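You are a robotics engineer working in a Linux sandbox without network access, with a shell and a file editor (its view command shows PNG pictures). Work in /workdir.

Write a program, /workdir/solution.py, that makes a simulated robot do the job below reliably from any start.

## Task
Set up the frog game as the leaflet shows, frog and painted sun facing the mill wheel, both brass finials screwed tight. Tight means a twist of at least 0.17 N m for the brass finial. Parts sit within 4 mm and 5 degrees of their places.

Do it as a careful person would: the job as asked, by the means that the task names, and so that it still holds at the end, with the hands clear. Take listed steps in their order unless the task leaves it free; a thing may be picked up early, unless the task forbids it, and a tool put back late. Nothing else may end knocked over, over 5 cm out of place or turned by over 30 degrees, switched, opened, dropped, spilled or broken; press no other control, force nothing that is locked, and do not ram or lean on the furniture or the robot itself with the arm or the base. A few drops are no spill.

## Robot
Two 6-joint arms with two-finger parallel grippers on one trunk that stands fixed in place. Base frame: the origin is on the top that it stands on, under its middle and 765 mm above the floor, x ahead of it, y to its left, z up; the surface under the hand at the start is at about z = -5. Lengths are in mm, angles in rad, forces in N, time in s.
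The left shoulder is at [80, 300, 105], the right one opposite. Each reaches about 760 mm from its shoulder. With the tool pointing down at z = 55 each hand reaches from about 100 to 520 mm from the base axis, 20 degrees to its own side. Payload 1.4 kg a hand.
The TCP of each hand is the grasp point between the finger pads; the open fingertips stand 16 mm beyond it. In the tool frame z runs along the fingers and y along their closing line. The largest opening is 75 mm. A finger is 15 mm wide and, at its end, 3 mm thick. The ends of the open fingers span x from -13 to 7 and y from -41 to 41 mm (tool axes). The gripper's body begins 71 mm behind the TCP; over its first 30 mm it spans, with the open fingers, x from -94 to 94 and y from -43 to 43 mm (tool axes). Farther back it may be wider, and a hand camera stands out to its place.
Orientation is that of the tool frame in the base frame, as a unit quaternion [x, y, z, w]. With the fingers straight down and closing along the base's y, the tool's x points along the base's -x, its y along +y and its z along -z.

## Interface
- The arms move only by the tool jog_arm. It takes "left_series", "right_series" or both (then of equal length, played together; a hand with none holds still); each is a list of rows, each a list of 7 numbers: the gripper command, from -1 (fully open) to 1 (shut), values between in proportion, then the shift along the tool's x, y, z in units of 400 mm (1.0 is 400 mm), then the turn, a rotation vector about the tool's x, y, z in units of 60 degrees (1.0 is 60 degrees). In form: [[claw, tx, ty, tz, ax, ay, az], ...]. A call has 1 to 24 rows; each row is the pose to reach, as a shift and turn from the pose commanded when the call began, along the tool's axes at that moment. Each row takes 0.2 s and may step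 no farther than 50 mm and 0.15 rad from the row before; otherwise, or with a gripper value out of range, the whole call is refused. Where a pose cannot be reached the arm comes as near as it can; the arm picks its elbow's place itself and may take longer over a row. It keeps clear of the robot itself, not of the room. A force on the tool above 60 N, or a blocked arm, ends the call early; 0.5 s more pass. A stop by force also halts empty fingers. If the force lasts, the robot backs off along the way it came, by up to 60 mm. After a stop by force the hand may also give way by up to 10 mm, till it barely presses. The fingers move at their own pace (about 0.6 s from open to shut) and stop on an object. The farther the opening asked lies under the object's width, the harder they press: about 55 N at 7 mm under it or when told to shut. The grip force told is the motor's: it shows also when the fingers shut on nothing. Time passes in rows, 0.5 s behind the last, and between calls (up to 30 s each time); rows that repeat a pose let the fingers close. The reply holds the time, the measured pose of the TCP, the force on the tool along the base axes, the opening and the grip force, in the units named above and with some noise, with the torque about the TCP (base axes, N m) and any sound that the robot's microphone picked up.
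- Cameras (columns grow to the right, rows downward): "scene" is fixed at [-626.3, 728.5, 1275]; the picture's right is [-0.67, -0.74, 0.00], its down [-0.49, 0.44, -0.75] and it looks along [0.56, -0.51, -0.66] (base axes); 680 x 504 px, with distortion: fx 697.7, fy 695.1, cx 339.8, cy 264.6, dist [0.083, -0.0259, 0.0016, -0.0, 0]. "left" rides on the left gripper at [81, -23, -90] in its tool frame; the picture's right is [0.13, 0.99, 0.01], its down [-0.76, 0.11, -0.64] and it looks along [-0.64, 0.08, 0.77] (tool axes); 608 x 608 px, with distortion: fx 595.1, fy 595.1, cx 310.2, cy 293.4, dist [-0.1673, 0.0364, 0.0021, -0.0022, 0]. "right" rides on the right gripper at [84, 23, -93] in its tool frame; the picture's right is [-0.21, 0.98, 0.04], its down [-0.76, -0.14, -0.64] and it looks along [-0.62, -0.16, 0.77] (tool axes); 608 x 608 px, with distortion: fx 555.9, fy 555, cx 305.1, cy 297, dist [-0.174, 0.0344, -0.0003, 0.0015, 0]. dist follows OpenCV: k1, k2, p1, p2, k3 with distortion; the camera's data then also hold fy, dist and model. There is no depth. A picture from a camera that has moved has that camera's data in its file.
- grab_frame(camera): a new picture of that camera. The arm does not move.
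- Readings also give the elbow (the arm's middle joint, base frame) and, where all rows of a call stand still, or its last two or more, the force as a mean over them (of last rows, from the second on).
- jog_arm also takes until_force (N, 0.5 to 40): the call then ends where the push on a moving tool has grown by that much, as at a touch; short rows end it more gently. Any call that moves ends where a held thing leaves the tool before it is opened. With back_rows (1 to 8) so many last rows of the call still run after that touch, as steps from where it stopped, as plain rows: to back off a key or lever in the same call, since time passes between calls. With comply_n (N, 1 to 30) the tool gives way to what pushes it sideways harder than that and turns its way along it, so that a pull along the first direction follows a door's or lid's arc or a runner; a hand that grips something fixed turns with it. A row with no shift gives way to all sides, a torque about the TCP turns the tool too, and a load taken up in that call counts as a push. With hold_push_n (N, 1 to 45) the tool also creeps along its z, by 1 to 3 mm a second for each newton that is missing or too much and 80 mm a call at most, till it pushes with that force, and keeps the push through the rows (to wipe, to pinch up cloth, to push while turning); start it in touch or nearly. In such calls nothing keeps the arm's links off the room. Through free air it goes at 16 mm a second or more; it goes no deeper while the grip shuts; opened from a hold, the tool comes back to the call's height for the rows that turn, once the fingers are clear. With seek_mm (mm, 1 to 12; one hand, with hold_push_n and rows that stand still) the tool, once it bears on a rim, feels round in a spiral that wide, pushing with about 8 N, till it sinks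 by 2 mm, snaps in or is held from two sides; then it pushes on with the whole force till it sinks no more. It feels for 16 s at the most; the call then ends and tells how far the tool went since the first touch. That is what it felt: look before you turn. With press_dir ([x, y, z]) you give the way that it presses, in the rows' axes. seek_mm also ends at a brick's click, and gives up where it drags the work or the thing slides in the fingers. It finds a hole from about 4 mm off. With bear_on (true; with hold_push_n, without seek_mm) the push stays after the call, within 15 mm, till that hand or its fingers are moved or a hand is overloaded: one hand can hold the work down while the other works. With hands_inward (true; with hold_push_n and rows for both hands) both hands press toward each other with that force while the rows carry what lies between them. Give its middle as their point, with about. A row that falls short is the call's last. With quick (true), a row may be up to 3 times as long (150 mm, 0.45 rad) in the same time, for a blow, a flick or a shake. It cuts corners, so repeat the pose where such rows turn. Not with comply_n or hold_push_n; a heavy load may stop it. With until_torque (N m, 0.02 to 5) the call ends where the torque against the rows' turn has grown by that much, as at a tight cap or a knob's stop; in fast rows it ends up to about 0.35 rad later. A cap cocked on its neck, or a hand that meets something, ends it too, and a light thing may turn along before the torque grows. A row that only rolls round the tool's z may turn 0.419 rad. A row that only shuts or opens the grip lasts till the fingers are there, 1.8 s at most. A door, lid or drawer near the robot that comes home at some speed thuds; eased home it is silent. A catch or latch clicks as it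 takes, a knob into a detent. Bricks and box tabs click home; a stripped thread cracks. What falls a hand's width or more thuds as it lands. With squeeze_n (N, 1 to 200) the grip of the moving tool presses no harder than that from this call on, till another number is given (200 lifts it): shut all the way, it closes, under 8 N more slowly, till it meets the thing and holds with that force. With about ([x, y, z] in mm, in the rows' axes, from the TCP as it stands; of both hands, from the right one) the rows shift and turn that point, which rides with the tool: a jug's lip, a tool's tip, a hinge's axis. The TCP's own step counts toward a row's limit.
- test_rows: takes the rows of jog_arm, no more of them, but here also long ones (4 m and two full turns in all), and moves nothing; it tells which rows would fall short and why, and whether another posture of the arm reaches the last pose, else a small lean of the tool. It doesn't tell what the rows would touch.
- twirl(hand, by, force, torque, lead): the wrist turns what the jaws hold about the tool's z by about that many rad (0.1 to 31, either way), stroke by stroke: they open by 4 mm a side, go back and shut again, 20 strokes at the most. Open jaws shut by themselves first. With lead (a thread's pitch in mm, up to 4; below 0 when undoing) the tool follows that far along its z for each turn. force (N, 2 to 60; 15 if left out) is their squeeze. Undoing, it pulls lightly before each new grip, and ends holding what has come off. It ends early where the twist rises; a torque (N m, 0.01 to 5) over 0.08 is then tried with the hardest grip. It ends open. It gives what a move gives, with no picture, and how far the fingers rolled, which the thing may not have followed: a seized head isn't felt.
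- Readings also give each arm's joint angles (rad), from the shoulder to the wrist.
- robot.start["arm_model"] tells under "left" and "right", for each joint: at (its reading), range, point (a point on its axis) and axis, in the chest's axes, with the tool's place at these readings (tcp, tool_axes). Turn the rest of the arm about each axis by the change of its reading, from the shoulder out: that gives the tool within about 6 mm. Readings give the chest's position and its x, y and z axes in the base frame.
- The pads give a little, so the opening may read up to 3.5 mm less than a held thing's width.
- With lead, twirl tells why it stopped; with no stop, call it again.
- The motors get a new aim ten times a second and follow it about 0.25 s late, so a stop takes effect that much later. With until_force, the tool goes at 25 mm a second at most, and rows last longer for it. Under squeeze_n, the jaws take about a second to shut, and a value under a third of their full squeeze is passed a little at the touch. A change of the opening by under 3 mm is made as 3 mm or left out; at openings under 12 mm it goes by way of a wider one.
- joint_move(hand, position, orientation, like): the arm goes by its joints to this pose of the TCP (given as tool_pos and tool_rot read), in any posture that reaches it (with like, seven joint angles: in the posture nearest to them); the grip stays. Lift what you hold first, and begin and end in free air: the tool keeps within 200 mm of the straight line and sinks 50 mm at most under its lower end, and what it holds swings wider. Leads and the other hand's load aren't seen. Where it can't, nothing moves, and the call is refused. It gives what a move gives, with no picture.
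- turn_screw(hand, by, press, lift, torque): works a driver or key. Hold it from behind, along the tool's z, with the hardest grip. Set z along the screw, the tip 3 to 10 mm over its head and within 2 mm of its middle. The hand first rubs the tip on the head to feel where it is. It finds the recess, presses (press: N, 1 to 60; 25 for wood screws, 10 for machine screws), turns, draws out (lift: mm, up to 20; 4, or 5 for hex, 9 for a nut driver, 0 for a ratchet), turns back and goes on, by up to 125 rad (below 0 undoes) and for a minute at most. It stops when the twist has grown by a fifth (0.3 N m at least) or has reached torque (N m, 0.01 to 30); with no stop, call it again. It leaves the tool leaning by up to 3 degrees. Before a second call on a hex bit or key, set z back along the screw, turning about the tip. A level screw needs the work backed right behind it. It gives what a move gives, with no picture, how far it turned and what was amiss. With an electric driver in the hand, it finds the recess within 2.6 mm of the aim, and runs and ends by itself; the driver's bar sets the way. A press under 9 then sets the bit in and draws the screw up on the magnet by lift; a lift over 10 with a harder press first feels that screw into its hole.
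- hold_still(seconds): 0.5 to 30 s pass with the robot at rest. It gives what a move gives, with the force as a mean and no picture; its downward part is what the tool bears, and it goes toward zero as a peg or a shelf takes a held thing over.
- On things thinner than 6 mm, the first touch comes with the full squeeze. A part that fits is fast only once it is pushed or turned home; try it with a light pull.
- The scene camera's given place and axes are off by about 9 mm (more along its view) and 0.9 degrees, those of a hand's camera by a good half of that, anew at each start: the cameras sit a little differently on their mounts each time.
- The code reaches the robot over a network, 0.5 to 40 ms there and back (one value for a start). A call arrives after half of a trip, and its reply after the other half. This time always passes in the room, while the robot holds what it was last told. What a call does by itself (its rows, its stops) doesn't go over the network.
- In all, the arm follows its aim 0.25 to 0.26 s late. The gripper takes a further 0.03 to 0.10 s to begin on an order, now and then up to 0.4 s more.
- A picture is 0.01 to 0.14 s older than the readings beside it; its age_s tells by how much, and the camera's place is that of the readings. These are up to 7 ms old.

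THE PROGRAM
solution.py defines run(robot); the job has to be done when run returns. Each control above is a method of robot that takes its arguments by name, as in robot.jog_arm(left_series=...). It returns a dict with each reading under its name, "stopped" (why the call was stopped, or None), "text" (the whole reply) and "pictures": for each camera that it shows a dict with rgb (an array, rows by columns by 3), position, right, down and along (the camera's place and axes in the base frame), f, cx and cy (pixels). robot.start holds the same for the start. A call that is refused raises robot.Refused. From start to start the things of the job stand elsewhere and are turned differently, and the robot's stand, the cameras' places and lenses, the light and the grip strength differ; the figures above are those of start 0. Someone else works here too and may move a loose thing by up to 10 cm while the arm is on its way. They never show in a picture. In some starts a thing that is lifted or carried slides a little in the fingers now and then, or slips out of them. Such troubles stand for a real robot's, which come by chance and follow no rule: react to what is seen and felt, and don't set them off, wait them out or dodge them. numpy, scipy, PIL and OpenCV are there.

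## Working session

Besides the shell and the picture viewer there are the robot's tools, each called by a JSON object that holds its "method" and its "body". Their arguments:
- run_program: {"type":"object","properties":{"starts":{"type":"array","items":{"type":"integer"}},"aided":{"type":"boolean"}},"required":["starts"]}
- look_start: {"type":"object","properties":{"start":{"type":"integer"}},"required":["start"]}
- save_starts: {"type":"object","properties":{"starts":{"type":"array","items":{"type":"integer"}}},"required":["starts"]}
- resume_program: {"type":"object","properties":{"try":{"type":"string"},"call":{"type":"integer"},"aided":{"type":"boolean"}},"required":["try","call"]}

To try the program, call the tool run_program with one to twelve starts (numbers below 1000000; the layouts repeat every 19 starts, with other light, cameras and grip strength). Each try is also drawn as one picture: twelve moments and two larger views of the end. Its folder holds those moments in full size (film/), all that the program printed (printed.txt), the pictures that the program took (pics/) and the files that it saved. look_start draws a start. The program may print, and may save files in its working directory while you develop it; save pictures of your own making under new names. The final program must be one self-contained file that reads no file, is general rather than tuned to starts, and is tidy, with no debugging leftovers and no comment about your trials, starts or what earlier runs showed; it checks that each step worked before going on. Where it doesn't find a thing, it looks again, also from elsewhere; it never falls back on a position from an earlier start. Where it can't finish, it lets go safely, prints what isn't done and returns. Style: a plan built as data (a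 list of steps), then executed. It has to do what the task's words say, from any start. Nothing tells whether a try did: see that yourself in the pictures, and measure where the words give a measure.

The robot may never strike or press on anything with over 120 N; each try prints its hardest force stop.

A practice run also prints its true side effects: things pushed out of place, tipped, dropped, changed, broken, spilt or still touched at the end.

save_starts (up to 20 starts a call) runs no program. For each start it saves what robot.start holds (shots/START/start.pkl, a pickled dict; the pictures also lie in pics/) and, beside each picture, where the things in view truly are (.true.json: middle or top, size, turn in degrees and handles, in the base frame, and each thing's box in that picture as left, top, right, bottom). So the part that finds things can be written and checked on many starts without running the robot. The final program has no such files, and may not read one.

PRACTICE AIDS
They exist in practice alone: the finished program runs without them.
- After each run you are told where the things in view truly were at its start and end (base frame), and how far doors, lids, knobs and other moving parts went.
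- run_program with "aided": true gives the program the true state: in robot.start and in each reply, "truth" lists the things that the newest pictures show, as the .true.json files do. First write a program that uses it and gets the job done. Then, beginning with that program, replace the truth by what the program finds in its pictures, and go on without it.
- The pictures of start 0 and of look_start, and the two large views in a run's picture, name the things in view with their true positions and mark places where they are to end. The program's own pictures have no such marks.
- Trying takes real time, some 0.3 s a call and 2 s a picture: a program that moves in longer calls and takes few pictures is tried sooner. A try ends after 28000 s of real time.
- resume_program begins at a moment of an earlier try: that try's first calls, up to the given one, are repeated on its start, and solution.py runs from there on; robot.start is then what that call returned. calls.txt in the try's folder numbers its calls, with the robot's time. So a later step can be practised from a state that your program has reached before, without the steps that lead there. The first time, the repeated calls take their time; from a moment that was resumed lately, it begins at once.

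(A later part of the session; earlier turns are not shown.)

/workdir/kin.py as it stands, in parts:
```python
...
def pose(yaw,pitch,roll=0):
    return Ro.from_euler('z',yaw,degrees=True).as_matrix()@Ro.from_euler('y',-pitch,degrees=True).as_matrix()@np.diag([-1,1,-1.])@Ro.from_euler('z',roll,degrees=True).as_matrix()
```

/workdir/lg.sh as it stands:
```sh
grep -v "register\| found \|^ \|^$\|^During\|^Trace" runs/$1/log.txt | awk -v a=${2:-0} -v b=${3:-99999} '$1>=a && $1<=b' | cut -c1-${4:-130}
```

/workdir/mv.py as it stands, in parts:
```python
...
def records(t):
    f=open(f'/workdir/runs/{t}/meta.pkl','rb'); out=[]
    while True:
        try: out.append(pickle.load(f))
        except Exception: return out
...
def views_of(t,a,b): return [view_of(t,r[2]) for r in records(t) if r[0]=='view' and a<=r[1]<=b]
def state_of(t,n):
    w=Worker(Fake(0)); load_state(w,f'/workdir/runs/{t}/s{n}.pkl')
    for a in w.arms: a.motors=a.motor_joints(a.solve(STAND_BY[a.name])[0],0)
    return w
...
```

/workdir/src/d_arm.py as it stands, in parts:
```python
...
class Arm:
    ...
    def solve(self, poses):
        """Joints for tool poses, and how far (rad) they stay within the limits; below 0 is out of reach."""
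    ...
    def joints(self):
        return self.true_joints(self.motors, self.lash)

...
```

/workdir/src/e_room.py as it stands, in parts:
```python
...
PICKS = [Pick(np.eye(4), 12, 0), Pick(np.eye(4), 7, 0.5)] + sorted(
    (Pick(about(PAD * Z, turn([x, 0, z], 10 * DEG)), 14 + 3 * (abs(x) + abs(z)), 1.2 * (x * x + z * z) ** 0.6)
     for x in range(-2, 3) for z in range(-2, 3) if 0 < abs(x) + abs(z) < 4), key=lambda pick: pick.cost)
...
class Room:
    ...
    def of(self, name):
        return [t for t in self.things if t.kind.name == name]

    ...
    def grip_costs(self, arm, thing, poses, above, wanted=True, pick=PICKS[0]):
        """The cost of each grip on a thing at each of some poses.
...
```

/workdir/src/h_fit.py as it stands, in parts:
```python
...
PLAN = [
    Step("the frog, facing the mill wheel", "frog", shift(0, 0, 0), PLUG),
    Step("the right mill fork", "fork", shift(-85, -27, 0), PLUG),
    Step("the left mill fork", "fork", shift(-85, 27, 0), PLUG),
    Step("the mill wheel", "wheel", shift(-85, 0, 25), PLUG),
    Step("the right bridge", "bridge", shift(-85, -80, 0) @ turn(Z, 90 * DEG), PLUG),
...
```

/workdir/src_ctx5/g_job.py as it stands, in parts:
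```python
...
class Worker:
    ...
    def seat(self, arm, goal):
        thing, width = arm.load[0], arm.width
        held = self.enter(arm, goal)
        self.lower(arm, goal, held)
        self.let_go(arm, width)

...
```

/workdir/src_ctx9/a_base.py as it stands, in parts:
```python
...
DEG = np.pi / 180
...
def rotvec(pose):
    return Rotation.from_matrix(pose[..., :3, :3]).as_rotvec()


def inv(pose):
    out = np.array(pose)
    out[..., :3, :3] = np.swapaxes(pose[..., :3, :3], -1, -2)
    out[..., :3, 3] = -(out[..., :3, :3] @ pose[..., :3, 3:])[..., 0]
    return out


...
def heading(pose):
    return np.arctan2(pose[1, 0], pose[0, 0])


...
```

```bash
cd /workdir; sh lg.sh 050_start65 310 600 125 | grep -v "lift\|weight" | head -120
```

```text
311  sits fork rl 0.72 263 True [-0.2 0.0 -0.1] [0.1 -0.1 0.3]
311 ## step 3 wheel
321  examine wheel 0.70 800.62 (1.57 0.08) 1.45
321  move 17 1.02 0
326  take wheel 31 0.19 281.26 [-0.9 -1.4 -1.1]
326 TROUBLE the wheel has moved
333  examine wheel 0.64 819.90 (0.41 0.02) 1.03
333  move 17 2.28 1.20
336  take wheel 31 0.25 282.21 [-2.1 1.4 0.5]
336 TROUBLE the wheel has moved
343  examine wheel 0.68 860.01 (0.16 0.00) 1.02
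343  move 17 2.98 1.82
347  take wheel 31 0.78 242.88 [-1.0 -1.9 -1.4]
349   shut 28.10 [-0.5 0.2 -3.5]
351 ## held
361   cabinet (2.42 0.01) (1.33 0.00) [6.0 6.0]
362    locate 3 [0.1, 0.1, 0.1] 0.58 506 [0.8 0.1 0.4] [0.5 0.2 0.8] 0.23
362    locate 8 [0.1, 0.1, 0.1] 0.71 505 [0.2 -0.1 0.1] [-0.4 -0.2 4.1] 0.15
371    locate 1 [0.1, 0.1] 0.74 320 [0.3 0.7 -0.2] [-0.1 -0.0 -0.1] 0.07
371   hover [-0.1 1.0 -0.3] [0.1 0.0 -0.1]
375    locate 1 [0.1, 0.1] 0.75 329 [0.4 -0.3 0.2] [-0.1 -0.0 -0.1] 0.04
375   hover [0.5 0.1 0.9] [0.0 -0.2 0.3]
379   dip [0.1 -0.2 -5.5]
381   lowered 1 [0.1 0.8 -0.8] [0.6 -0.5 -0.1]
386  sits wheel rl 0.64 401 True [0.1 1.4 -1.6] [0.3 -0.1 0.7]
386 ## step 4 bridge
398  examine bridge 0.79 866.61 (0.76 0.01) 4.91
398  move 1 4.40 1.20
402  take bridge 58 0.77 305.96 [1.0 0.2 -1.8]
404   shut 58.60 [-0.4 -0.4 -1.2]
406 ## held
415   cabinet (3.15 0.01) (2.15 0.00) [6.0 6.0]
416    locate 3 [0.1, 0.1, 1.5] 0.47 486 [-0.4 -0.7 1.0] [-0.5 5.3 0.0] 5.78
416    locate 8 [0.1, 0.1, 1.5] 0.72 535 [1.4 -1.2 -1.5] [1.0 1.2 -9.3] 11.92
416 AGAIN the bridge has slid in the fingers
424   cabinet (2.21 0.00) (0.70 0.00) [6.0 6.0]
425    locate 3 [0.1, 0.1, 1.5] 0.73 544 [0.5 0.2 0.4] [-0.1 0.5 -0.2] 11.54
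431    locate 1 [1.5, 0.1] 0.35 343 [0.9 -0.8 -0.2] [-0.1 0.3 -0.0] 0.66
431    locate 8 [1.5, 0.1] 0.74 345 [-0.2 0.9 0.4] [-0.4 0.7 -0.0] 11.24
431   hover [-0.1 0.4 1.4] [0.1 0.2 0.4]
435   dip [5.2 -0.1 2.0]
436   shaken [4.1 -0.1 1.4]
437   shaken [4.4 0.5 1.7]
438   shaken [4.4 0.5 1.7]
444    locate 1 [1.5, 0.1] 0.30 330 [0.1 0.2 -0.0] [0.0 0.1 -0.0] 1.98
444    locate 8 [1.5, 0.1] 0.71 330 [0.1 0.1 -0.0] [0.1 0.1 0.2] 11.52
444   hover [0.4 0.4 -0.4] [0.3 0.0 -0.1]
448   dip [4.2 -0.4 1.8]
449   shaken [4.0 -0.9 1.6]
450   shaken [4.4 -0.8 1.5]
451   shaken [4.4 -0.8 1.5]
452 AGAIN the bridge finds no way into its seat
461   cabinet (1.49 0.00) (1.14 0.00) [6.0 6.0]
462    locate 3 [0.1, 0.1, 1.5] 0.69 541 [1.2 -1.5 -0.2] [0.5 0.5 0.1] 12.79
469    locate 1 [1.5, 0.1] 0.34 326 [0.6 0.1 -0.2] [-0.1 -0.0 0.0] 3.26
469    locate 8 [1.5, 0.1] 0.75 330 [-0.5 1.8 0.3] [-0.5 0.0 0.4] 13.08
469   hover [-0.6 1.6 0.1] [0.6 -0.2 0.4]
472    locate 1 [1.5, 0.1] 0.31 332 [-0.1 0.7 0.2] [-0.0 0.0 -0.0] 0.88
472    locate 8 [1.5, 0.1] 0.73 333 [0.4 -0.1 -0.3] [-0.1 0.9 0.4] 15.47
472   hover [0.3 -0.5 0.8] [0.6 0.6 -0.1]
475    locate 1 [1.5, 0.1] 0.31 314 [0.4 -0.5 -0.5] [0.0 0.0 -0.0] 2.46
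475    locate 8 [1.5, 0.1] 0.74 310 [0.2 -0.1 -0.3] [0.1 0.1 0.2] 16.30
475   hover [-0.2 -0.3 -1.7] [0.3 0.1 0.0]
479   dip [3.9 -0.7 1.6]
480   shaken [3.8 -0.3 1.7]
481   shaken [3.8 0.4 1.6]
482   shaken [3.8 0.4 1.6]
487    locate 1 [1.5, 0.1] 0.31 321 [-0.7 0.6 0.3] [0.0 -0.3 0.0] 4.16
487    locate 8 [1.5, 0.1] 0.71 318 [-0.3 0.1 0.3] [-0.0 -0.8 -0.3] 14.24
487   hover [-0.2 0.6 0.3] [-0.4 -1.1 -0.0]
491   dip [3.7 -0.5 1.6]
492   shaken [3.9 -0.1 1.5]
493   shaken [3.8 0.0 1.4]
494   shaken [3.8 0.0 1.4]
495 AGAIN the bridge finds no way into its seat
504   cabinet (1.35 0.00) (1.11 0.00) [6.0 6.0]
505    locate 3 [0.1, 0.1, 1.5] 0.60 536 [-0.4 -0.6 1.1] [0.4 -0.2 0.0] 8.60
505    locate 8 [0.1, 0.1, 1.5] 0.70 545 [0.7 -1.9 0.0] [1.3 0.7 0.2] 13.58
512    locate 1 [1.5, 0.1] 0.34 324 [-0.5 -0.4 0.2] [0.0 0.2 0.0] 3.09
512    locate 8 [1.5, 0.1] 0.70 329 [-0.8 0.6 0.3] [-0.8 0.3 0.7] 11.82
512   hover [-1.4 0.9 0.8] [0.9 0.1 0.7]
515    locate 1 [1.5, 0.1] 0.30 316 [0.6 -0.2 -0.3] [0.0 0.0 -0.0] 2.84
515    locate 8 [1.5, 0.1] 0.71 317 [0.2 0.7 0.0] [-0.3 -0.5 -0.6] 13.07
515   hover [0.4 0.3 0.6] [-0.5 -0.9 0.4]
519   dip [5.0 -0.6 1.7]
520   shaken [3.9 -0.4 1.2]
521   shaken [4.7 -0.3 1.7]
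522   shaken [4.7 -0.3 1.7]
527    locate 1 [1.5, 0.1] 0.30 314 [-0.2 0.2 0.2] [0.0 0.2 -0.0] 0.12
527    locate 8 [1.5, 0.1] 0.74 311 [0.4 -0.5 -0.4] [0.2 1.1 0.7] 14.34
527   hover [0.3 0.2 -1.1] [0.8 1.0 -0.3]
531   dip [4.9 0.3 1.6]
532   shaken [4.4 -0.7 1.4]
533   shaken [4.0 -0.7 1.4]
534   shaken [4.0 -0.7 1.4]
535 AGAIN the bridge finds no way into its seat
535 TROUBLE the bridge finds no way into its seat
541   set down [0.2 -0.1 -1.4]
552  examine bridge 0.78 836.00 (2.95 0.04) 2.16
552  move None 4.55 0
557  take bridge 11 0.82 278.64 [-0.8 0.5 -0.2]
559   shut 13.50 [0.6 0.5 -2.3]
565   set down [-0.6 0.9 4.9]
576  examine bridge 0.78 778.40 (4.18 0.05) 3.21
576  move 1 1.86 0
581  take bridge 58 0.82 295.24 [-0.2 0.4 0.8]
583   shut 57.00 [-0.0 -0.6 -2.3]
585 ## held
593   cabinet (1.43 0.00) (1.21 0.00) [6.0 7.6]
594    locate 3 [0.1, 0.1, 1.5] 0.76 549 [-0.7 0.6 0.2] [0.1 -0.4 0.5] 2.10
```

```bash
cd /workdir; python3 mv.py 050_start65 370 v423-444 431 444; grep -n "^43[2-6]\b" runs/050_start65/calls.txt | cut -c1-200; python3 - <<'E'
from mv import *
for v in views_of('050_start65',424,445): print(v.n,v.arm.name,v.joints.round(2),v.width)
w=state_of('050_start65',406); print(w.cabinet.pose[:3,3],heading(w.cabinet.pose)/DEG, inv(w.right.held).round(2))
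E
```

```text
432:432 898.0 s jog_arm
433:433 898.9 s jog_arm
434:434 900.3 s jog_arm
435:435 902.2 s jog_arm
436:436 904.8 s jog_arm
424 left [-0.95  0.49  1.09  0.85  0.08  1.96] 75.1
425 right [-0.19 -0.52  2.84 -0.31 -0.18  0.11] 58.3
430 right [-0.19 -0.5   2.86 -0.37 -0.19  0.11] 58.3
431 left [-1.02  0.35  1.39  0.73  0.22 -0.2 ] 75.1
443 right [-0.18 -0.5   2.87 -0.39 -0.17  0.12] 58.3
444 left [-1.02  0.35  1.39  0.73  0.22 -0.2 ] 75.1
[ 469.9  -230.82   57.37] 1.7900682434908957 [[ 0.   -1.    0.   -0.  ]
 [-0.34  0.    0.94 -8.55]
 [-0.94  0.   -0.34 13.54]
 [ 0.    0.    0.    1.  ]]
```

View /workdir/v/a.png

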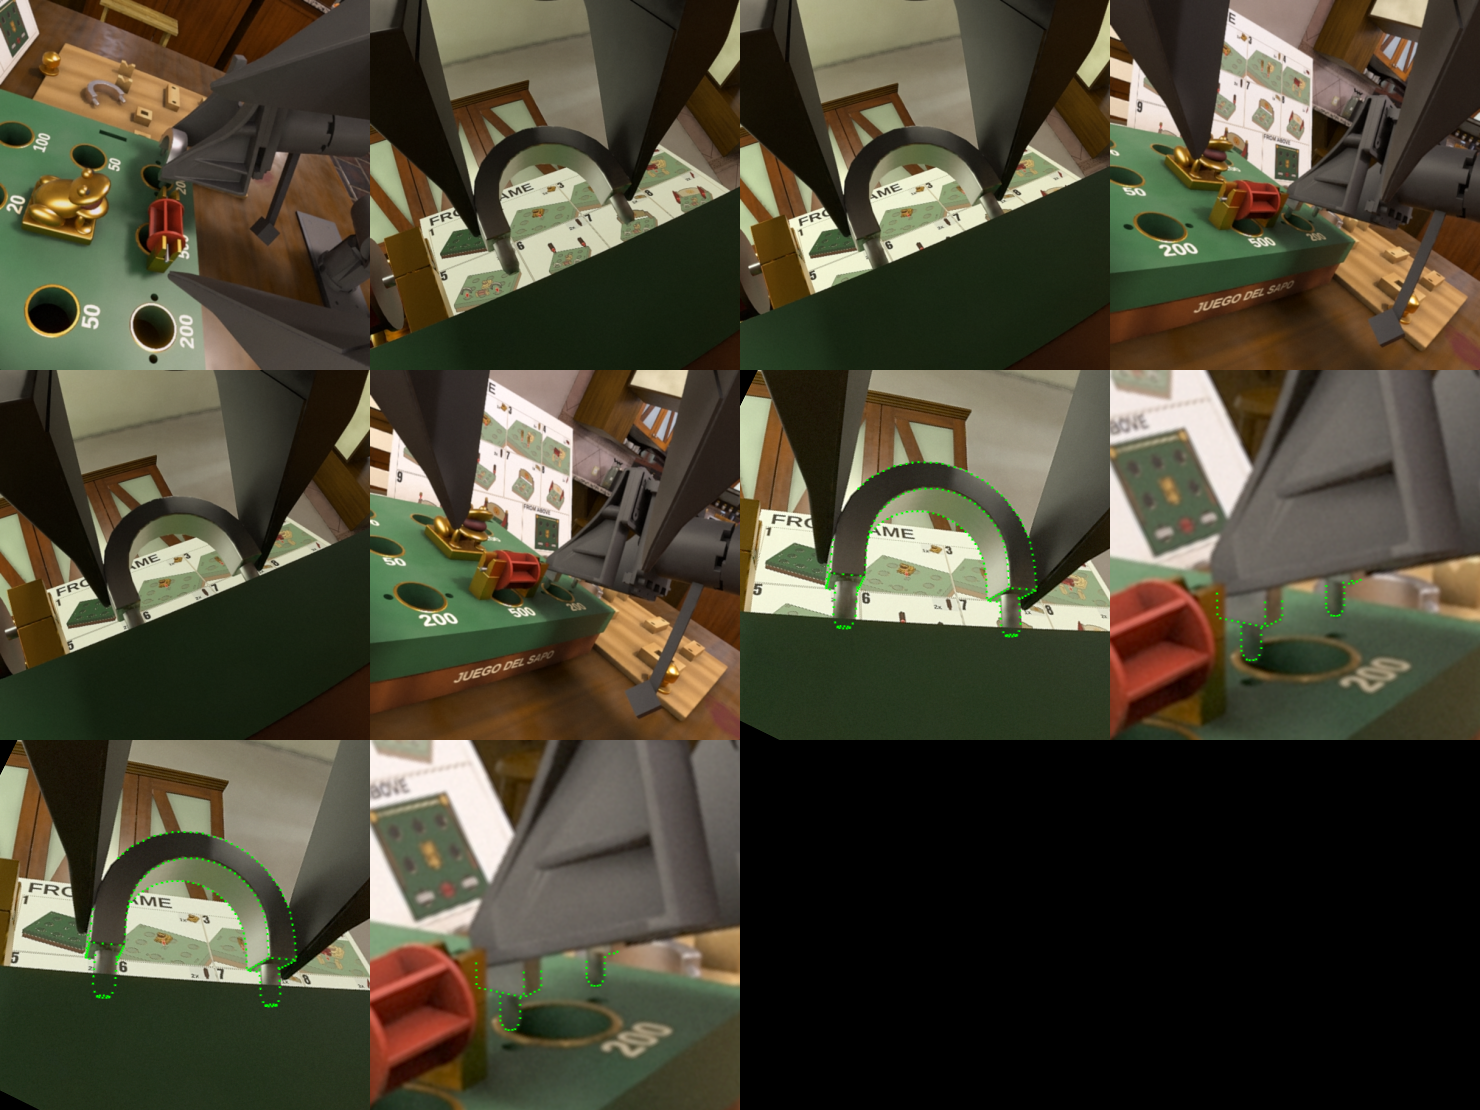

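```bash
cd /workdir; python3 mv.py 050_start65 300 326 336 347 v870-886; cp v/a.png v/b.png; sh lg.sh 050_start65 845 935 125 | head -40; sh lg.sh 050_start67 355 400 125;  sh lg.sh 050_start59 715 790 125 | head -20
```

```text
845    locate 1 [0.1, 0.1] 0.80 674 [1.2 -0.2 -0.2] [-0.1 -0.1 0.1] 0.16
845   hover [0.2 1.0 -0.6] [0.3 0.4 0.1]
848    locate 1 [0.1, 0.1] 0.82 661 [0.8 -1.3 0.4] [0.0 0.1 0.1] 0.09
848   hover [0.5 -1.3 -0.0] [0.1 0.1 -0.0]
853    locate 1 [0.1, 0.1] 0.80 660 [1.3 2.1 -0.4] [0.1 -0.2 -0.1] 0.29
853   hover [1.9 2.2 1.3] [0.2 0.1 0.1]
856    locate 1 [0.1, 0.1] 0.82 661 [-0.1 -1.9 0.7] [-0.1 0.2 0.1] 0.14
856   hover [-0.1 -1.3 0.3] [-0.1 0.1 -0.2]
861    locate 1 [0.1, 0.1] 0.81 661 [0.3 1.6 -0.0] [0.1 -0.2 -0.1] 0.19
861   hover [-0.2 1.5 1.4] [0.0 0.1 0.2]
865   dip [2.1 1.7 -5.7]
866   ends 38.00 [1.9 0.2 95.0] [1.2 0.2 94.8]
866 ## mouths
870 ! None ['heard: thud']
871   erect 49.00 0.00 [1.1 1.9 5.1]
871   slid 0.00 [-26.8 1.0 97.6]
876  sits panel l 0.57 288 True [1.5 -0.1 0.0] [-0.5 -0.4 0.3]
876 ## step 9 fence
886  examine fence 0.21 1476.78 (16.12 0.12) 2.80
886 LOST the fence is not where it was
907 survey 8 886 [47.0 0.0 0.0 0.0]
914  examine fence 0.85 1514.81 (0.95 0.00) 1.06
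914  move 0 0.76 0
918  take fence 6 0.91 210.99 [0.2 0.7 -0.2]
920   shut 5.10 [-2.2 -0.5 -0.7]
921   lift 0 [-0.5 -0.5 1.2]
922   weight 0.22 5.10
922 ## held
930   cabinet (1.47 0.00) (1.25 0.00) [6.0 10.5]
931     mark right 0.88 175.40 [3.6 -0.7 -1.0]
931    locate 3 [0.1, 0.1, 0.1] 0.76 1035 [-0.4 0.9 -4.1] [-0.4 -0.1 0.4] 0.36
361  examine bridge 0.78 687.04 (0.92 0.01) 1.84
361  move 1 2.63 0
365  take bridge 58 0.77 242.49 [-0.4 -0.0 -0.2]
366   shut 69.80 [2.2 -0.5 -5.6]
369 TROUBLE the fingers missed the bridge
375  examine bridge 0.77 626.45 (0.77 0.01) 2.24
375  move 1 4.86 0
379  take bridge 58 0.79 242.45 [-0.4 0.1 -0.3]
380   shut 69.80 [1.0 -0.9 -6.6]
383 TROUBLE the fingers missed the bridge
390  examine bridge 0.78 626.38 (0.59 0.01) 2.82
390  move None 4.95 0
393  take bridge 58 0.84 148.62 [-0.3 0.1 -0.5]
395   shut 57.30 [-1.1 -0.0 -0.5]
396   lift 0 [-1.1 1.3 -4.3]
397   weight 0.44 57.30
715   dip [2.0 1.4 -3.6]
716   ends 40.00 [1.4 0.4 97.1] [1.6 0.4 96.1]
716 ## mouths
721   erect 55.00 0.00 [-0.1 1.3 2.0]
721   slid 0.00 [-28.4 -0.9 94.3]
726  sits panel l 0.51 158 True [-0.1 0.5 0.5] [0.1 0.1 -0.0]
726 ## step 9 fence
737  examine fence 0.34 1501.36 (14.34 0.12) 4.61
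737 LOST the fence is not where it was
753 survey 6 1044 [44.0 0.0 0.0 0.0]
760  examine fence 0.80 1435.34 (1.21 0.00) 1.19
760  move 0 0.74 0
763  take fence 6 0.86 263.51 [0.1 -0.2 -0.1]
765   shut 5.30 [-0.5 0.5 -0.3]
766   lift 0 [-1.0 -0.7 -0.9]
767   weight 0.94 5.30
767 ## held
775   cabinet (1.01 0.00) (0.83 0.00) [6.0 6.0]
776     mark right 0.88 187.85 [3.8 0.0 -1.5]
776    locate 3 [0.1, 0.1, 0.1] 0.80 753 [-0.1 0.3 1.4] [-0.5 0.3 0.2] 0.50
```

```bash
cd /workdir; cat tru.py; python3 tru.py 050_start65 "fence board" | head -12;  python3 tru.py 050_start59 "fence board" | head; grep "## step" runs/050_start65/log.txt | tr '\n' ' '; grep "## step" runs/050_start59/log.txt | tr '\n' ' '
```

```text
from mv import *
t=sys.argv[1]; last={}
a,b=(int(sys.argv[3]),int(sys.argv[4])) if len(sys.argv)>3 else (0,1e9)
for r in records(t):
    if r[0]=='truth' and a<=r[1]<=b:
        for x in r[2]:
            if any(k in x['name'] for k in sys.argv[2].split(',')):
                c=np.array(x['centre']); L=last.setdefault(x['name'],[])
                if all(np.linalg.norm(c-p)>1.5 for p in L[-4:]): L.append(c); print(r[1],x['name'],c,x['yaw'],x['tilt'])
10 fence board [353.  68.  15.] -81.0 0
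832 fence board [337.  73.  15.] -90.0 0
9 fence board [365.  61.  15.] -85.0 0
681 fence board [354.  69.  15.] -93.0 0
151 ## step 0 frog 220 ## step 1 fork 264 ## step 2 fork 311 ## step 3 wheel 386 ## step 4 bridge 613 ## step 5 bridge 689 ## step 6 post 742 ## step 7 post 806 ## step 8 panel 876 ## step 9 fence 999 ## step 10 fence 1087 ## step 11 finial 1327 ## step 12 finial 149 ## step 0 frog 224 ## step 1 fork 272 ## step 2 fork 339 ## step 3 wheel 400 ## step 4 bridge 461 ## step 5 bridge 530 ## step 6 post 600 ## step 7 post 657 ## step 8 panel 726 ## step 9 fence 840 ## step 10 fence 919 ## step 11 finial 1170 ## step 12 finial 
```

View /workdir/v/b.png

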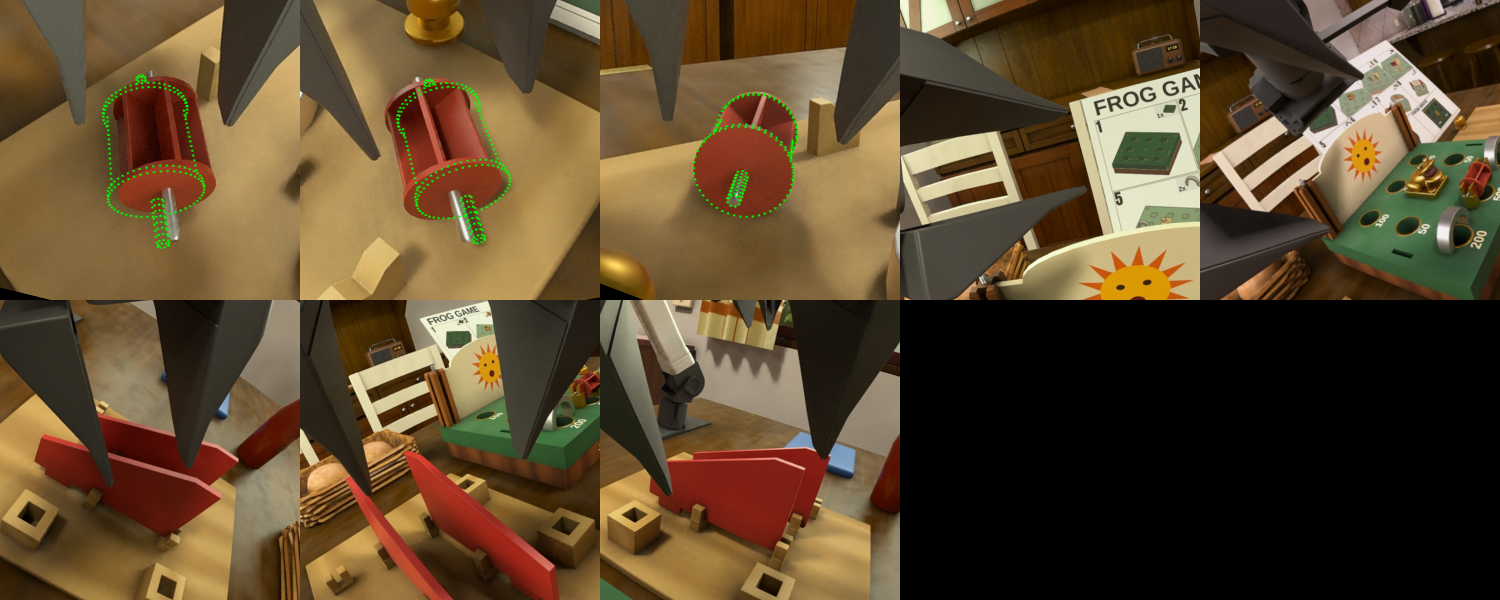

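```bash
cd /workdir; sh lg.sh 050_start65 806 840 125; sh lg.sh 050_start59 657 690 125; for s in 58 60 63 64 67 70; do python3 tru.py 050_start$s "board" | tr '\n' ';'; echo; done; python3 - <<'E'
from mv import *
for t,a,b in (('050_start65',806,836),('050_start59',657,686)):
  for r in records(t):
    if r[0]=='truth' and a<=r[1]<=b: print(r[1],[(x['name'],x['centre'],x['yaw'],x['tilt']) for x in r[2] if 'fence b' in x['name'] or 'panel' in x['name']])
E
```

```text
806  sits post l 0.83 482 True [1.0 -0.3 -0.4] [0.8 0.8 0.2]
806 ## step 8 panel
817  examine panel 0.82 1570.44 (0.84 0.00) 1.51
817  move 8 5.48 1.20
823  take panel 6 0.89 323.38 [0.4 -0.1 -0.5]
825   shut 5.40 [0.5 1.2 0.2]
826   lift 0 [-1.5 -1.7 -4.7]
827   weight 0.33 5.40
827 ## held
835   cabinet (1.23 0.00) (1.24 0.00) [6.0 6.0]
836    locate 3 [0.1, 0.1, 0.1] 0.80 1001 [-2.1 0.8 0.7] [-0.1 -0.5 -0.2] 0.09
657  sits post l 0.82 495 True [1.0 -0.6 -0.6] [0.7 0.9 0.5]
657 ## step 8 panel
667  examine panel 0.76 1678.79 (1.68 0.01) 1.73
667  move 9 5.45 1.20
671  take panel 6 0.91 396.81 [0.8 0.2 -0.8]
673   shut 5.60 [1.3 -1.0 -1.9]
674   lift 0 [-1.5 -0.9 -4.6]
675   weight 1.03 5.60
675 ## held
684   cabinet (1.72 0.00) (0.63 0.00) [6.0 6.0]
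685    locate 3 [0.1, 0.1, 0.1] 0.80 1057 [-0.9 -0.1 -0.7] [-0.2 -0.5 -0.2] 0.28
6 frog board [ 357. -547.   16.] -90.0 0;9 fence board [340.  54.  19.] -92.0 0;
6 fence board [336. -20.  16.] -86.0 0;9 frog board [ 287. -606.   13.] -96.0 0;438 frog board [ 285. -608.   13.] -95.0 0;
7 fence board [305.   3.  16.] -85.0 0;15 frog board [ 352. -560.   13.] -89.0 0;
6 frog board [ 388. -472.   13.] -86.0 0;9 fence board [334. 106.  16.] -84.0 0;271 frog board [ 381. -469.   13.] -86.0 0;
6 frog board [ 299. -524.   16.] -94.0 0;9 fence board [344.  43.  19.] -91.0 0;801 fence board [344.  45.  19.] -91.0 0;
6 fence board [316.  29.  11.] -79.0 0;6 frog board [ 364. -553.    8.] -88.0 0;
806 [('sun panel', [338.0, 156.0, 73.0], 9.0, 0), ('fence board', [352.0, 67.0, 15.0], -81.0, 0)]
810 [('sun panel', [338.0, 156.0, 73.0], 9.0, 0), ('fence board', [352.0, 67.0, 15.0], -81.0, 0)]
813 [('sun panel', [338.0, 156.0, 73.0], 9.0, 0), ('fence board', [352.0, 67.0, 15.0], -81.0, 0)]
817 [('sun panel', [338.0, 156.0, 73.0], 9.0, 0), ('fence board', [352.0, 67.0, 15.0], -81.0, 0)]
823 [('sun panel', [338.0, 156.0, 73.0], 9.0, 0), ('fence board', [352.0, 67.0, 15.0], -81.0, 0)]
832 [('sun panel', [498.0, -240.0, 212.0], -89.0, 37), ('fence board', [337.0, 73.0, 15.0], -90.0, 0)]
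835 [('sun panel', [498.0, -240.0, 212.0], -89.0, 37), ('fence board', [337.0, 73.0, 15.0], -90.0, 0)]
836 [('sun panel', [498.0, -240.0, 212.0], -89.0, 37), ('fence board', [337.0, 73.0, 15.0], -90.0, 0)]
657 [('sun panel', [358.0, 151.0, 73.0], 5.0, 0), ('fence board', [365.0, 61.0, 15.0], -85.0, 0)]
661 [('sun panel', [358.0, 151.0, 73.0], 5.0, 0), ('fence board', [365.0, 61.0, 15.0], -85.0, 0)]
664 [('sun panel', [358.0, 151.0, 73.0], 5.0, 0), ('fence board', [365.0, 61.0, 15.0], -85.0, 0)]
667 [('sun panel', [358.0, 151.0, 73.0], 5.0, 0), ('fence board', [365.0, 61.0, 15.0], -85.0, 0)]
671 [('sun panel', [358.0, 151.0, 73.0], 5.0, 0), ('fence board', [365.0, 61.0, 15.0], -85.0, 0)]
681 [('sun panel', [523.0, -206.0, 214.0], -85.0, 39), ('fence board', [354.0, 69.0, 15.0], -93.0, 0)]
684 [('sun panel', [523.0, -206.0, 214.0], -85.0, 39), ('fence board', [354.0, 69.0, 15.0], -93.0, 0)]
685 [('sun panel', [523.0, -206.0, 214.0], -85.0, 39), ('fence board', [354.0, 69.0, 15.0], -93.0, 0)]
```

```bash
cd /workdir; cat > t70.py <<'E'
from mv import *
import mv, lib
for t,n in (('050_start65',806),('050_start59',657)):
    w=state_of(t,n); room=w.room; R=w.right; cab=w.cabinet.pose; st=PLAN[8]; th=room.of('panel')[0]; K=th.kind
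    goals=np.array([cab@st.seat@g for g in st.way.goals])
    last=room.grip_costs(R,th,goals,[20])+4*np.abs(goals[:,2,1:2])
    tilt=[(int(round(np.arctan2(g[0,2],-g[2,2])/DEG)),int(g[1,1])) for g in K.grips]
    print(t,th.middle,heading(th.pose)/DEG)
    P=[room.grip_costs(R,th,th.pose,[K.rise],True,p)[0] for p in PICKS[:10]]
    for k in np.flatnonzero(np.isfinite(last.min(0))):
        print(tilt[k],'last %.2f'%last[:,k].min(),18+3*last[:,k].argmin(),np.array([p[k] for p in P]), R.solve(th.pose@K.grips[k]))
print([ (rotvec(p.skew)/DEG).round() for p in PICKS[:10]])
E
python3 t70.py
```

```text
050_start65 [353.05 165.03  73.68] -169.62472180641075
(55, 1) last 3.39 39 [inf inf inf inf inf inf inf inf inf inf] (array([ 0.87,  1.28,  0.24,  2.46, -0.55, -2.71]), np.float64(-1.8692688249112674))
(50, -1) last 2.88 39 [inf inf inf inf inf inf inf inf inf inf] (array([ 0.83,  1.37,  0.24,  2.3 , -0.49,  0.44]), np.float64(-2.047212793476893))
(50, 1) last 2.85 36 [inf inf inf inf inf inf inf inf inf inf] (array([ 0.88,  1.25,  0.24,  2.39, -0.52, -2.65]), np.float64(-1.7716774958876156))
(45, -1) last 2.77 39 [inf inf inf inf inf inf inf inf inf inf] (array([ 0.83,  1.34,  0.24,  2.24, -0.45,  0.49]), np.float64(-1.975674803030895))
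(45, 1) last 2.67 36 [inf inf inf inf inf inf inf inf inf inf] (array([ 0.89,  1.23,  0.24,  2.32, -0.49, -2.6 ]), np.float64(-1.6671843386057688))
(40, -1) last 2.66 36 [inf inf inf inf inf inf inf inf inf inf] (array([ 0.84,  1.31,  0.24,  2.18, -0.41,  0.53]), np.float64(-1.896381009000028))
(40, 1) last 2.61 36 [inf inf inf inf inf inf inf inf inf inf] (array([ 0.91,  1.21,  0.24,  2.26, -0.45, -2.55]), np.float64(-1.5570307857745542))
(35, -1) last 2.61 36 [inf inf inf inf inf inf inf inf inf inf] (array([ 0.85,  1.28,  0.24,  2.12, -0.37,  0.57]), np.float64(-1.8101288653682823))
(35, 1) last 2.57 33 [inf inf inf inf inf inf inf inf inf inf] (array([ 0.92,  1.18,  0.24,  2.2 , -0.41, -2.5 ]), np.float64(-1.442412438977456))
(30, -1) last 2.56 33 [inf inf inf inf inf inf inf inf inf inf] (array([ 0.86,  1.26,  0.24,  2.07, -0.33,  0.61]), np.float64(-1.7176906578711766))
(30, 1) last 2.52 33 [inf inf inf inf inf inf inf inf inf inf] (array([ 0.94,  1.16,  0.24,  2.14, -0.36, -2.46]), np.float64(-1.3244567624303707))
(25, -1) last 2.52 33 [inf inf inf inf inf inf inf inf inf inf] (array([ 0.87,  1.23,  0.24,  2.01, -0.28,  0.64]), np.float64(-1.6198117900635738))
(25, 1) last 2.50 33 [inf inf inf inf inf inf inf inf inf inf] (array([ 0.96,  1.14,  0.24,  2.08, -0.31, -2.41]), np.float64(-1.204210379026666))
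(20, -1) last 2.50 33 [inf inf inf inf inf inf inf inf inf inf] (array([ 0.88,  1.21,  0.24,  1.96, -0.23,  0.67]), np.float64(-1.5172108861150309))
(20, 1) last 2.50 33 [inf inf inf inf inf inf inf inf inf inf] (array([ 0.98,  1.13,  0.24,  2.02, -0.26, -2.38]), np.float64(-1.0826337576465832))
(15, -1) last 2.49 33 [inf inf inf inf inf inf inf inf inf inf] (array([ 0.9 ,  1.19,  0.24,  1.91, -0.18,  0.7 ]), np.float64(-1.410580598850055))
(15, 1) last 2.51 33 [inf inf inf inf inf inf inf inf inf inf] (array([ 1.  ,  1.11,  0.24,  1.97, -0.2 , -2.34]), np.float64(-0.9606009314981891))
(10, -1) last 2.49 33 [inf inf inf inf inf inf inf inf inf inf] (array([ 0.91,  1.17,  0.24,  1.86, -0.13,  0.72]), np.float64(-1.3005883351567873))
(10, 1) last 2.53 33 [inf inf inf inf inf inf inf inf inf inf] (array([ 1.02,  1.1 ,  0.24,  1.92, -0.14, -2.31]), np.float64(-0.8389021362499092))
(5, -1) last 2.50 33 [inf inf inf inf inf inf inf inf inf inf] (array([ 0.93,  1.15,  0.24,  1.82, -0.07,  0.75]), np.float64(-1.1878763815366367))
(5, 1) last 2.56 33 [inf inf inf inf inf inf inf inf inf inf] (array([ 1.04,  1.09,  0.24,  1.86, -0.08, -2.28]), np.float64(-0.7182476855050093))
(0, -1) last 2.53 33 [inf inf inf inf inf inf inf inf inf inf] (array([ 0.95,  1.13,  0.24,  1.77, -0.01,  0.77]), np.float64(-1.0730611153007183))
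(0, 1) last 2.60 36 [inf inf inf inf inf inf inf inf inf inf] (array([ 1.07,  1.09,  0.24,  1.81, -0.01, -2.26]), np.float64(-0.5992718523055942))
(-5, -1) last 2.57 33 [inf inf inf inf inf inf inf inf inf inf] (array([0.97, 1.12, 0.24, 1.72, 0.05, 0.78]), np.float64(-0.956731123706482))
(-5, 1) last 2.62 36 [inf inf inf inf inf inf inf inf inf inf] (array([ 1.09,  1.08,  0.24,  1.76,  0.06, -2.24]), np.float64(-0.4825359096142616))
(-10, -1) last 2.61 36 [inf inf inf inf inf inf inf inf inf inf] (array([0.99, 1.1 , 0.24, 1.68, 0.11, 0.8 ]), np.float64(-0.8394441344273209))
(-10, 1) last 2.67 36 [inf inf inf inf inf inf inf inf inf inf] (array([ 1.11,  1.08,  0.24,  1.71,  0.13, -2.22]), np.float64(-0.36852976614151967))
(-15, -1) last 2.64 36 [inf inf inf inf inf inf inf inf inf inf] (array([1.01, 1.09, 0.24, 1.63, 0.18, 0.81]), np.float64(-0.721722700336876))
(-15, 1) last 2.76 39 [inf inf inf inf inf inf inf inf inf inf] (array([ 1.13,  1.08,  0.24,  1.66,  0.2 , -2.2 ]), np.float64(-0.25767182074457184))
(-20, -1) last 2.72 36 [inf inf inf inf inf inf inf inf inf inf] (array([1.03, 1.08, 0.24, 1.58, 0.25, 0.82]), np.float64(-0.6040485976577228))
(-20, 1) last 2.82 39 [inf inf inf inf inf inf inf inf inf inf] (array([ 1.16,  0.93,  0.56,  1.45,  0.28, -2.19]), np.float64(-0.12311383211939253))
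(-25, -1) last 2.88 39 [inf inf inf inf inf inf inf inf inf inf] (array([1.05, 1.07, 0.24, 1.53, 0.32, 0.82]), np.float64(-0.4868559157356471))
(-25, 1) last 2.93 42 [inf inf inf inf inf inf inf inf inf inf] (array([ 1.18,  0.82,  0.8 ,  1.27,  0.35, -2.19]), np.float64(-0.1170977328446221))
(-30, -1) last 3.11 39 [inf inf inf inf inf inf inf inf inf inf] (array([1.07, 1.07, 0.24, 1.48, 0.39, 0.83]), np.float64(-0.3705228869699162))
(-30, 1) last 3.03 42 [ inf  inf  inf  inf 0.96  inf  inf  inf  inf  inf] (array([ 1.2 ,  0.75,  0.97,  1.13,  0.43, -2.19]), np.float64(-0.11594790354414686))
(-35, 1) last 3.17 45 [ inf  inf  inf  inf 1.01  inf  inf  inf  inf  inf] (array([ 1.22,  0.7 ,  1.1 ,  1.  ,  0.51, -2.19]), np.float64(-0.12036142268625394))
(-40, 1) last 3.36 51 [ inf  inf  inf  inf 1.23  inf  inf  inf  inf  inf] (array([ 1.24,  0.66,  1.22,  0.87,  0.58, -2.2 ]), np.float64(-0.13127573992727548))
(-45, 1) last 3.83 51 [ inf  inf  inf  inf  inf  inf  inf 1.04  inf  inf] (array([ 1.25,  0.64,  1.32,  0.74,  0.66, -2.22]), np.float64(-0.14994520792266997))
050_start59 [370.17 149.99  73.28] -175.3962408881483
(50, -1) last 2.85 39 [inf inf inf inf inf inf inf inf inf inf] (array([ 0.77,  1.37,  0.24,  2.29, -0.52,  0.48]), np.float64(-1.9497061564088287))
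(50, 1) last 2.80 36 [inf inf inf inf inf inf inf inf inf inf] (array([ 0.83,  1.26,  0.24,  2.38, -0.56, -2.61]), np.float64(-1.7018620842272834))
(45, -1) last 2.74 36 [inf inf inf inf inf inf inf inf inf inf] (array([ 0.78,  1.35,  0.24,  2.23, -0.48,  0.53]), np.float64(-1.8823322489021967))
(45, 1) last 2.64 36 [inf inf inf inf inf inf inf inf inf inf] (array([ 0.84,  1.24,  0.24,  2.31, -0.52, -2.56]), np.float64(-1.603218466106491))
(40, -1) last 2.64 36 [inf inf inf inf inf inf inf inf inf inf] (array([ 0.79,  1.32,  0.24,  2.17, -0.44,  0.57]), np.float64(-1.8079378341888315))
(40, 1) last 2.59 36 [inf inf inf inf inf inf inf inf inf inf] (array([ 0.86,  1.21,  0.24,  2.25, -0.48, -2.5 ]), np.float64(-1.4994243300303742))
(35, -1) last 2.59 36 [inf inf inf inf inf inf inf inf inf inf] (array([ 0.8 ,  1.29,  0.24,  2.12, -0.4 ,  0.61]), np.float64(-1.7272833277175599))
(35, 1) last 2.54 33 [inf inf inf inf inf inf inf inf inf inf] (array([ 0.88,  1.19,  0.24,  2.19, -0.44, -2.45]), np.float64(-1.3916482053057597))
(30, -1) last 2.54 33 [inf inf inf inf inf inf inf inf inf inf] (array([ 0.81,  1.27,  0.24,  2.06, -0.35,  0.65]), np.float64(-1.6410871066606416))
(30, 1) last 2.50 33 [inf inf inf inf inf inf inf inf inf inf] (array([ 0.9 ,  1.17,  0.24,  2.13, -0.39, -2.4 ]), np.float64(-1.2809651926163708))
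(25, -1) last 2.50 33 [inf inf inf inf inf inf inf inf inf inf] (array([ 0.82,  1.24,  0.24,  2.01, -0.3 ,  0.69]), np.float64(-1.5500287407782147))
(25, 1) last 2.49 33 [inf inf inf inf inf inf inf inf inf inf] (array([ 0.92,  1.15,  0.24,  2.07, -0.33, -2.36]), np.float64(-1.1683511593797726))
(20, -1) last 2.48 33 [inf inf inf inf inf inf inf inf inf inf] (array([ 0.84,  1.22,  0.24,  1.96, -0.25,  0.72]), np.float64(-1.4547534435075973))
(20, 1) last 2.48 33 [inf inf inf inf inf inf inf inf inf inf] (array([ 0.94,  1.14,  0.24,  2.02, -0.28, -2.32]), np.float64(-1.0546845368483073))
(15, -1) last 2.47 33 [inf inf inf inf inf inf inf inf inf inf] (array([ 0.85,  1.2 ,  0.24,  1.91, -0.2 ,  0.75]), np.float64(-1.3558764510409287))
(15, 1) last 2.49 33 [inf inf inf inf inf inf inf inf inf inf] (array([ 0.96,  1.12,  0.24,  1.97, -0.22, -2.28]), np.float64(-0.9407523965659628))
(10, -1) last 2.47 33 [inf inf inf inf inf inf inf inf inf inf] (array([ 0.87,  1.18,  0.24,  1.87, -0.14,  0.78]), np.float64(-1.2539865309327805))
(10, 1) last 2.51 33 [inf inf inf inf inf inf inf inf inf inf] (array([ 0.98,  1.11,  0.24,  1.92, -0.15, -2.25]), np.float64(-0.8272582294166138))
(5, -1) last 2.48 33 [inf inf inf inf inf inf inf inf inf inf] (array([ 0.88,  1.16,  0.24,  1.82, -0.08,  0.8 ]), np.float64(-1.1496481810461936))
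(5, 1) last 2.54 33 [inf inf inf inf inf inf inf inf inf inf] (array([ 1.  ,  1.1 ,  0.24,  1.87, -0.09, -2.22]), np.float64(-0.7148296368396045))
(0, -1) last 2.50 33 [inf inf inf inf inf inf inf inf inf inf] (array([ 0.9 ,  1.14,  0.24,  1.78, -0.02,  0.82]), np.float64(-1.0434023121341793))
(0, 1) last 2.58 36 [inf inf inf inf inf inf inf inf inf inf] (array([ 1.03,  1.09,  0.24,  1.82, -0.02, -2.2 ]), np.float64(-0.6040248004178623))
(-5, -1) last 2.54 33 [inf inf inf inf inf inf inf inf inf inf] (array([0.92, 1.12, 0.24, 1.74, 0.05, 0.84]), np.float64(-0.9357653350422979))
(-5, 1) last 2.60 36 [inf inf inf inf inf inf inf inf inf inf] (array([ 1.05,  1.09,  0.24,  1.78,  0.05, -2.17]), np.float64(-0.4953370611542358))
(-10, -1) last 2.58 36 [inf inf inf inf inf inf inf inf inf inf] (array([0.94, 1.11, 0.24, 1.69, 0.12, 0.86]), np.float64(-0.8272266198189178))
(-10, 1) last 2.64 36 [inf inf inf inf inf inf inf inf inf inf] (array([ 1.07,  1.09,  0.24,  1.73,  0.13, -2.15]), np.float64(-0.3891972155187027))
(-15, -1) last 2.61 36 [inf inf inf inf inf inf inf inf inf inf] (array([0.96, 1.1 , 0.24, 1.65, 0.19, 0.87]), np.float64(-0.7182442782333849))
(-15, 1) last 2.73 36 [inf inf inf inf inf inf inf inf inf inf] (array([ 1.1 ,  1.09,  0.24,  1.68,  0.2 , -2.14]), np.float64(-0.2859732529320753))
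(-20, -1) last 2.67 36 [inf inf inf inf inf inf inf inf inf inf] (array([0.99, 1.09, 0.24, 1.61, 0.26, 0.88]), np.float64(-0.609239157830747))
(-20, 1) last 2.78 39 [inf inf inf inf inf inf inf inf inf inf] (array([ 1.12,  1.02,  0.41,  1.55,  0.28, -2.13]), np.float64(-0.11430466539983763))
(-25, -1) last 2.78 39 [inf inf inf inf inf inf inf inf inf inf] (array([1.01, 1.08, 0.24, 1.56, 0.33, 0.89]), np.float64(-0.5005868375867848))
(-25, 1) last 2.88 39 [inf inf inf inf inf inf inf inf inf inf] (array([ 1.14,  0.88,  0.71,  1.34,  0.36, -2.12]), np.float64(-0.10589044235449085))
(-30, -1) last 2.86 39 [inf inf inf inf inf inf inf inf inf inf] (array([1.03, 1.08, 0.24, 1.52, 0.4 , 0.89]), np.float64(-0.39260730221124085))
(-30, 1) last 2.97 42 [inf inf inf inf inf inf inf inf inf inf] (array([ 1.17,  0.8 ,  0.89,  1.2 ,  0.44, -2.11]), np.float64(-0.10192192684903834))
(-35, -1) last 3.11 39 [ inf  inf  inf  inf  inf  inf  inf 0.31  inf  inf] (array([1.06, 1.08, 0.24, 1.47, 0.48, 0.89]), np.float64(-0.28555189035518724))
(-35, 1) last 3.11 45 [ inf  inf  inf  inf 0.81  inf  inf  inf  inf  inf] (array([ 1.19,  0.75,  1.03,  1.08,  0.52, -2.11]), np.float64(-0.10302694619766584))
(-40, 1) last 3.27 48 [ inf  inf  inf  inf 0.89  inf  inf  inf  inf  inf] (array([ 1.21,  0.71,  1.14,  0.96,  0.6 , -2.12]), np.float64(-0.11007908415202294))
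(-45, 1) last 3.52 51 [ inf  inf  inf  inf 1.11  inf  inf  inf  inf  inf] (array([ 1.22,  0.69,  1.24,  0.84,  0.68, -2.14]), np.float64(-0.1242890130872305))
[array([0., 0., 0.]), array([0., 0., 0.]), array([-10.,   0.,   0.]), array([  0.,   0., -10.]), array([ 0.,  0., 10.]), array([10.,  0.,  0.]), array([-10.,   0., -10.]), array([-10.,   0.,  10.]), array([ 10.,   0., -10.]), array([10.,  0., 10.])]
```

```bash
cd /workdir; for d in runs/0[3-5]*; do [ -f $d/log.txt ] && { x=$(grep "LOST.*slipped\|AGAIN.*slid" $d/log.txt | awk '{printf "%s:%s-%s ",$1,$4,substr($6,1,5)}'); n=$(grep -c "## step" $d/log.txt); [ -n "$x" ] && echo "${d#runs/} steps=$n $x"; }; done | cut -c1-170 | tail -50
```

```text
043_start30 steps=10 583:panel-slipp 617:panel-slipp 
043_start32 steps=2 218:fork-slipp 
043_start38 steps=13 917:finial-slipp 
047_start52 steps=4 377:wheel-slid 
047_start53 steps=13 284:fork-slid 470:bridge-slipp 910:fence-slid 
047_start55 steps=13 348:wheel-slid 404:bridge-slid 
047_start56 steps=13 453:bridge-slid 
049_start39 steps=2 454:wheel-slid 
050_start58 steps=13 181:frog-slid 
050_start64 steps=13 399:bridge-slipp 499:bridge-slipp 
050_start65 steps=13 416:bridge-slid 
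050_start71 steps=5 220:frog-slid 
```

```bash
cd /workdir; sh lg.sh 043_start30 570 660 130 | head -40; python3 tru.py 043_start30 panel | head -12; sh lg.sh 050_start64 385 540 110 | grep -v "locate\|hover"; python3 tru.py 050_start64 bridge 380 560
```

```text
575  examine panel 0.83 1525.25 (0.88 0.01) 1.75
575  move 4 3.31 0
579  take panel 6 0.94 305.29 [0.2 -0.9 -0.0]
581   shut 5.40 [2.3 1.0 -1.1]
582   lift 0 [-1.3 1.0 -14.6]
583 ! stopped in row 17 (right hand): the held thing left the tool; the commanded pose is now th []
583 LOST the panel has slipped out of the fingers
601 survey 6 582 [38.0 0.0 0.0 0.0]
609  examine panel 0.82 1610.29 (0.33 0.00) 1.22
609  move 5 3.70 0
613  take panel 6 0.89 194.27 [-1.1 0.3 0.8]
615   shut 5.40 [2.1 -0.5 0.6]
616   lift 0 [-2.1 1.7 -15.0]
617 ! stopped in row 8 (right hand): the held thing left the tool; the commanded pose is now the []
617 LOST the panel has slipped out of the fingers
637 survey 6 582 [38.0 0.0 0.0 0.0]
644  examine panel 0.80 1674.55 (0.61 0.00) 1.10
644  move 4 5.05 1.20
649  take panel 6 0.91 343.79 [0.3 -0.7 -0.6]
651   shut 7.60 [1.7 0.7 -1.1]
652   lift 0 [-1.2 -8.0 -14.5]
654   lift 0.50 [-1.9 -7.6 -11.4]
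656   lift 1.50 [0.6 -5.6 -6.8]
657   weight 1.85 5.40
657 ## held
659 ! None ['heard: thud']
7 sun panel [331. 147.  65.] 178.0 2
588 sun panel [331. 149.  65.] 176.0 2
622 sun panel [330. 151.  65.] 176.0 2
663 sun panel [ 512. -218.  226.] -88.0 25
670 sun panel [ 317. -207.  194.] -53.0 33
674 sun panel [ 510. -218.  227.] -88.0 25
683 sun panel [ 509. -223.  217.] -90.0 24
699 sun panel [ 534. -224.  115.] -90.0 0
389  examine bridge 0.76 577.23 (7.23 0.00) 0.51
389  move None 4.68 0
394  take bridge 11 0.79 193.67 [-0.2 0.2 0.3]
396   shut 12.10 [-1.0 2.5 -4.0]
397   lift 0 [-0.4 0.1 -3.2]
398   weight 0.40 12.10
399 ! stopped in row 15 (right hand): the held thing left the tool; the commanded pose is now th []
399 LOST the bridge has slipped out of the fingers
417 survey 6 1187 [39.0 1.0 0.0 0.0]
424  examine bridge 0.78 826.52 (1.08 0.01) 1.92
424  move 1 1.66 0
428  take bridge 58 0.89 303.10 [-0.4 0.8 0.2]
430   shut 57.00 [-0.9 0.6 -1.5]
431   lift 0 [-0.4 0.3 -1.6]
432   weight 0.58 57.00
432 ## held
439   cabinet (1.05 0.00) (1.02 0.00) [6.0 6.0]
450   dip [0.2 0.2 -5.9]
452   lowered 1 [0.6 -0.4 0.1] [0.1 -0.7 -0.2]
457  sits bridge l 0.73 135 True [-0.0 -0.3 -0.3] [-0.0 0.0 -0.3]
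457 ## step 5 bridge
468  examine bridge 0.75 696.95 (7.69 0.01) 1.33
468  move None 4.42 0
472  take bridge 58 0.80 133.44 [-0.9 -0.2 0.8]
474   shut 57.20 [0.4 -0.1 -1.2]
475   lift 0 [-1.5 1.7 -3.3]
476   weight 0.44 57.20
479   set down [0.8 0.2 0.4]
490  examine bridge 0.79 810.25 (1.64 0.01) 2.96
490  move 1 1.60 0
494  take bridge 58 0.79 303.09 [-0.5 -0.4 0.7]
496   shut 57.00 [0.1 0.3 -1.2]
497   lift 0 [-0.1 0.4 -1.6]
498   weight 0.81 57.00
498 ## held
499 ! stopped in row 5 (right hand): the held thing left the tool; the commanded pose is now the []
499 AGAIN the bridge has slipped out of the fingers
499 LOST the bridge has slipped out of the fingers
520 survey 7 1549 [43.0 0.0 0.0 0.0]
527  examine bridge 0.09 824.24 (8.71 0.16) 1.05
527 LOST the bridge is not where it was
383 arched bridge [ 246. -607.   13.] -160.0 90
383 arched bridge [ 398. -494.   13.] -85.0 90
404 arched bridge [ 145. -580.    4.] -94.0 90
437 arched bridge [ 371. -273.   93.] 95.0 0
445 arched bridge [ 372. -272.   88.] 94.0 0
446 arched bridge [ 246. -607.   13.] -160.0 90
456 arched bridge [ 373. -273.   71.] 95.0 0
484 arched bridge [ 140. -570.    4.] 139.0 90
504 arched bridge [ 212. -580.   10.] 135.0 98
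522 arched bridge [ 158. -568.    4.] 125.0 90
```

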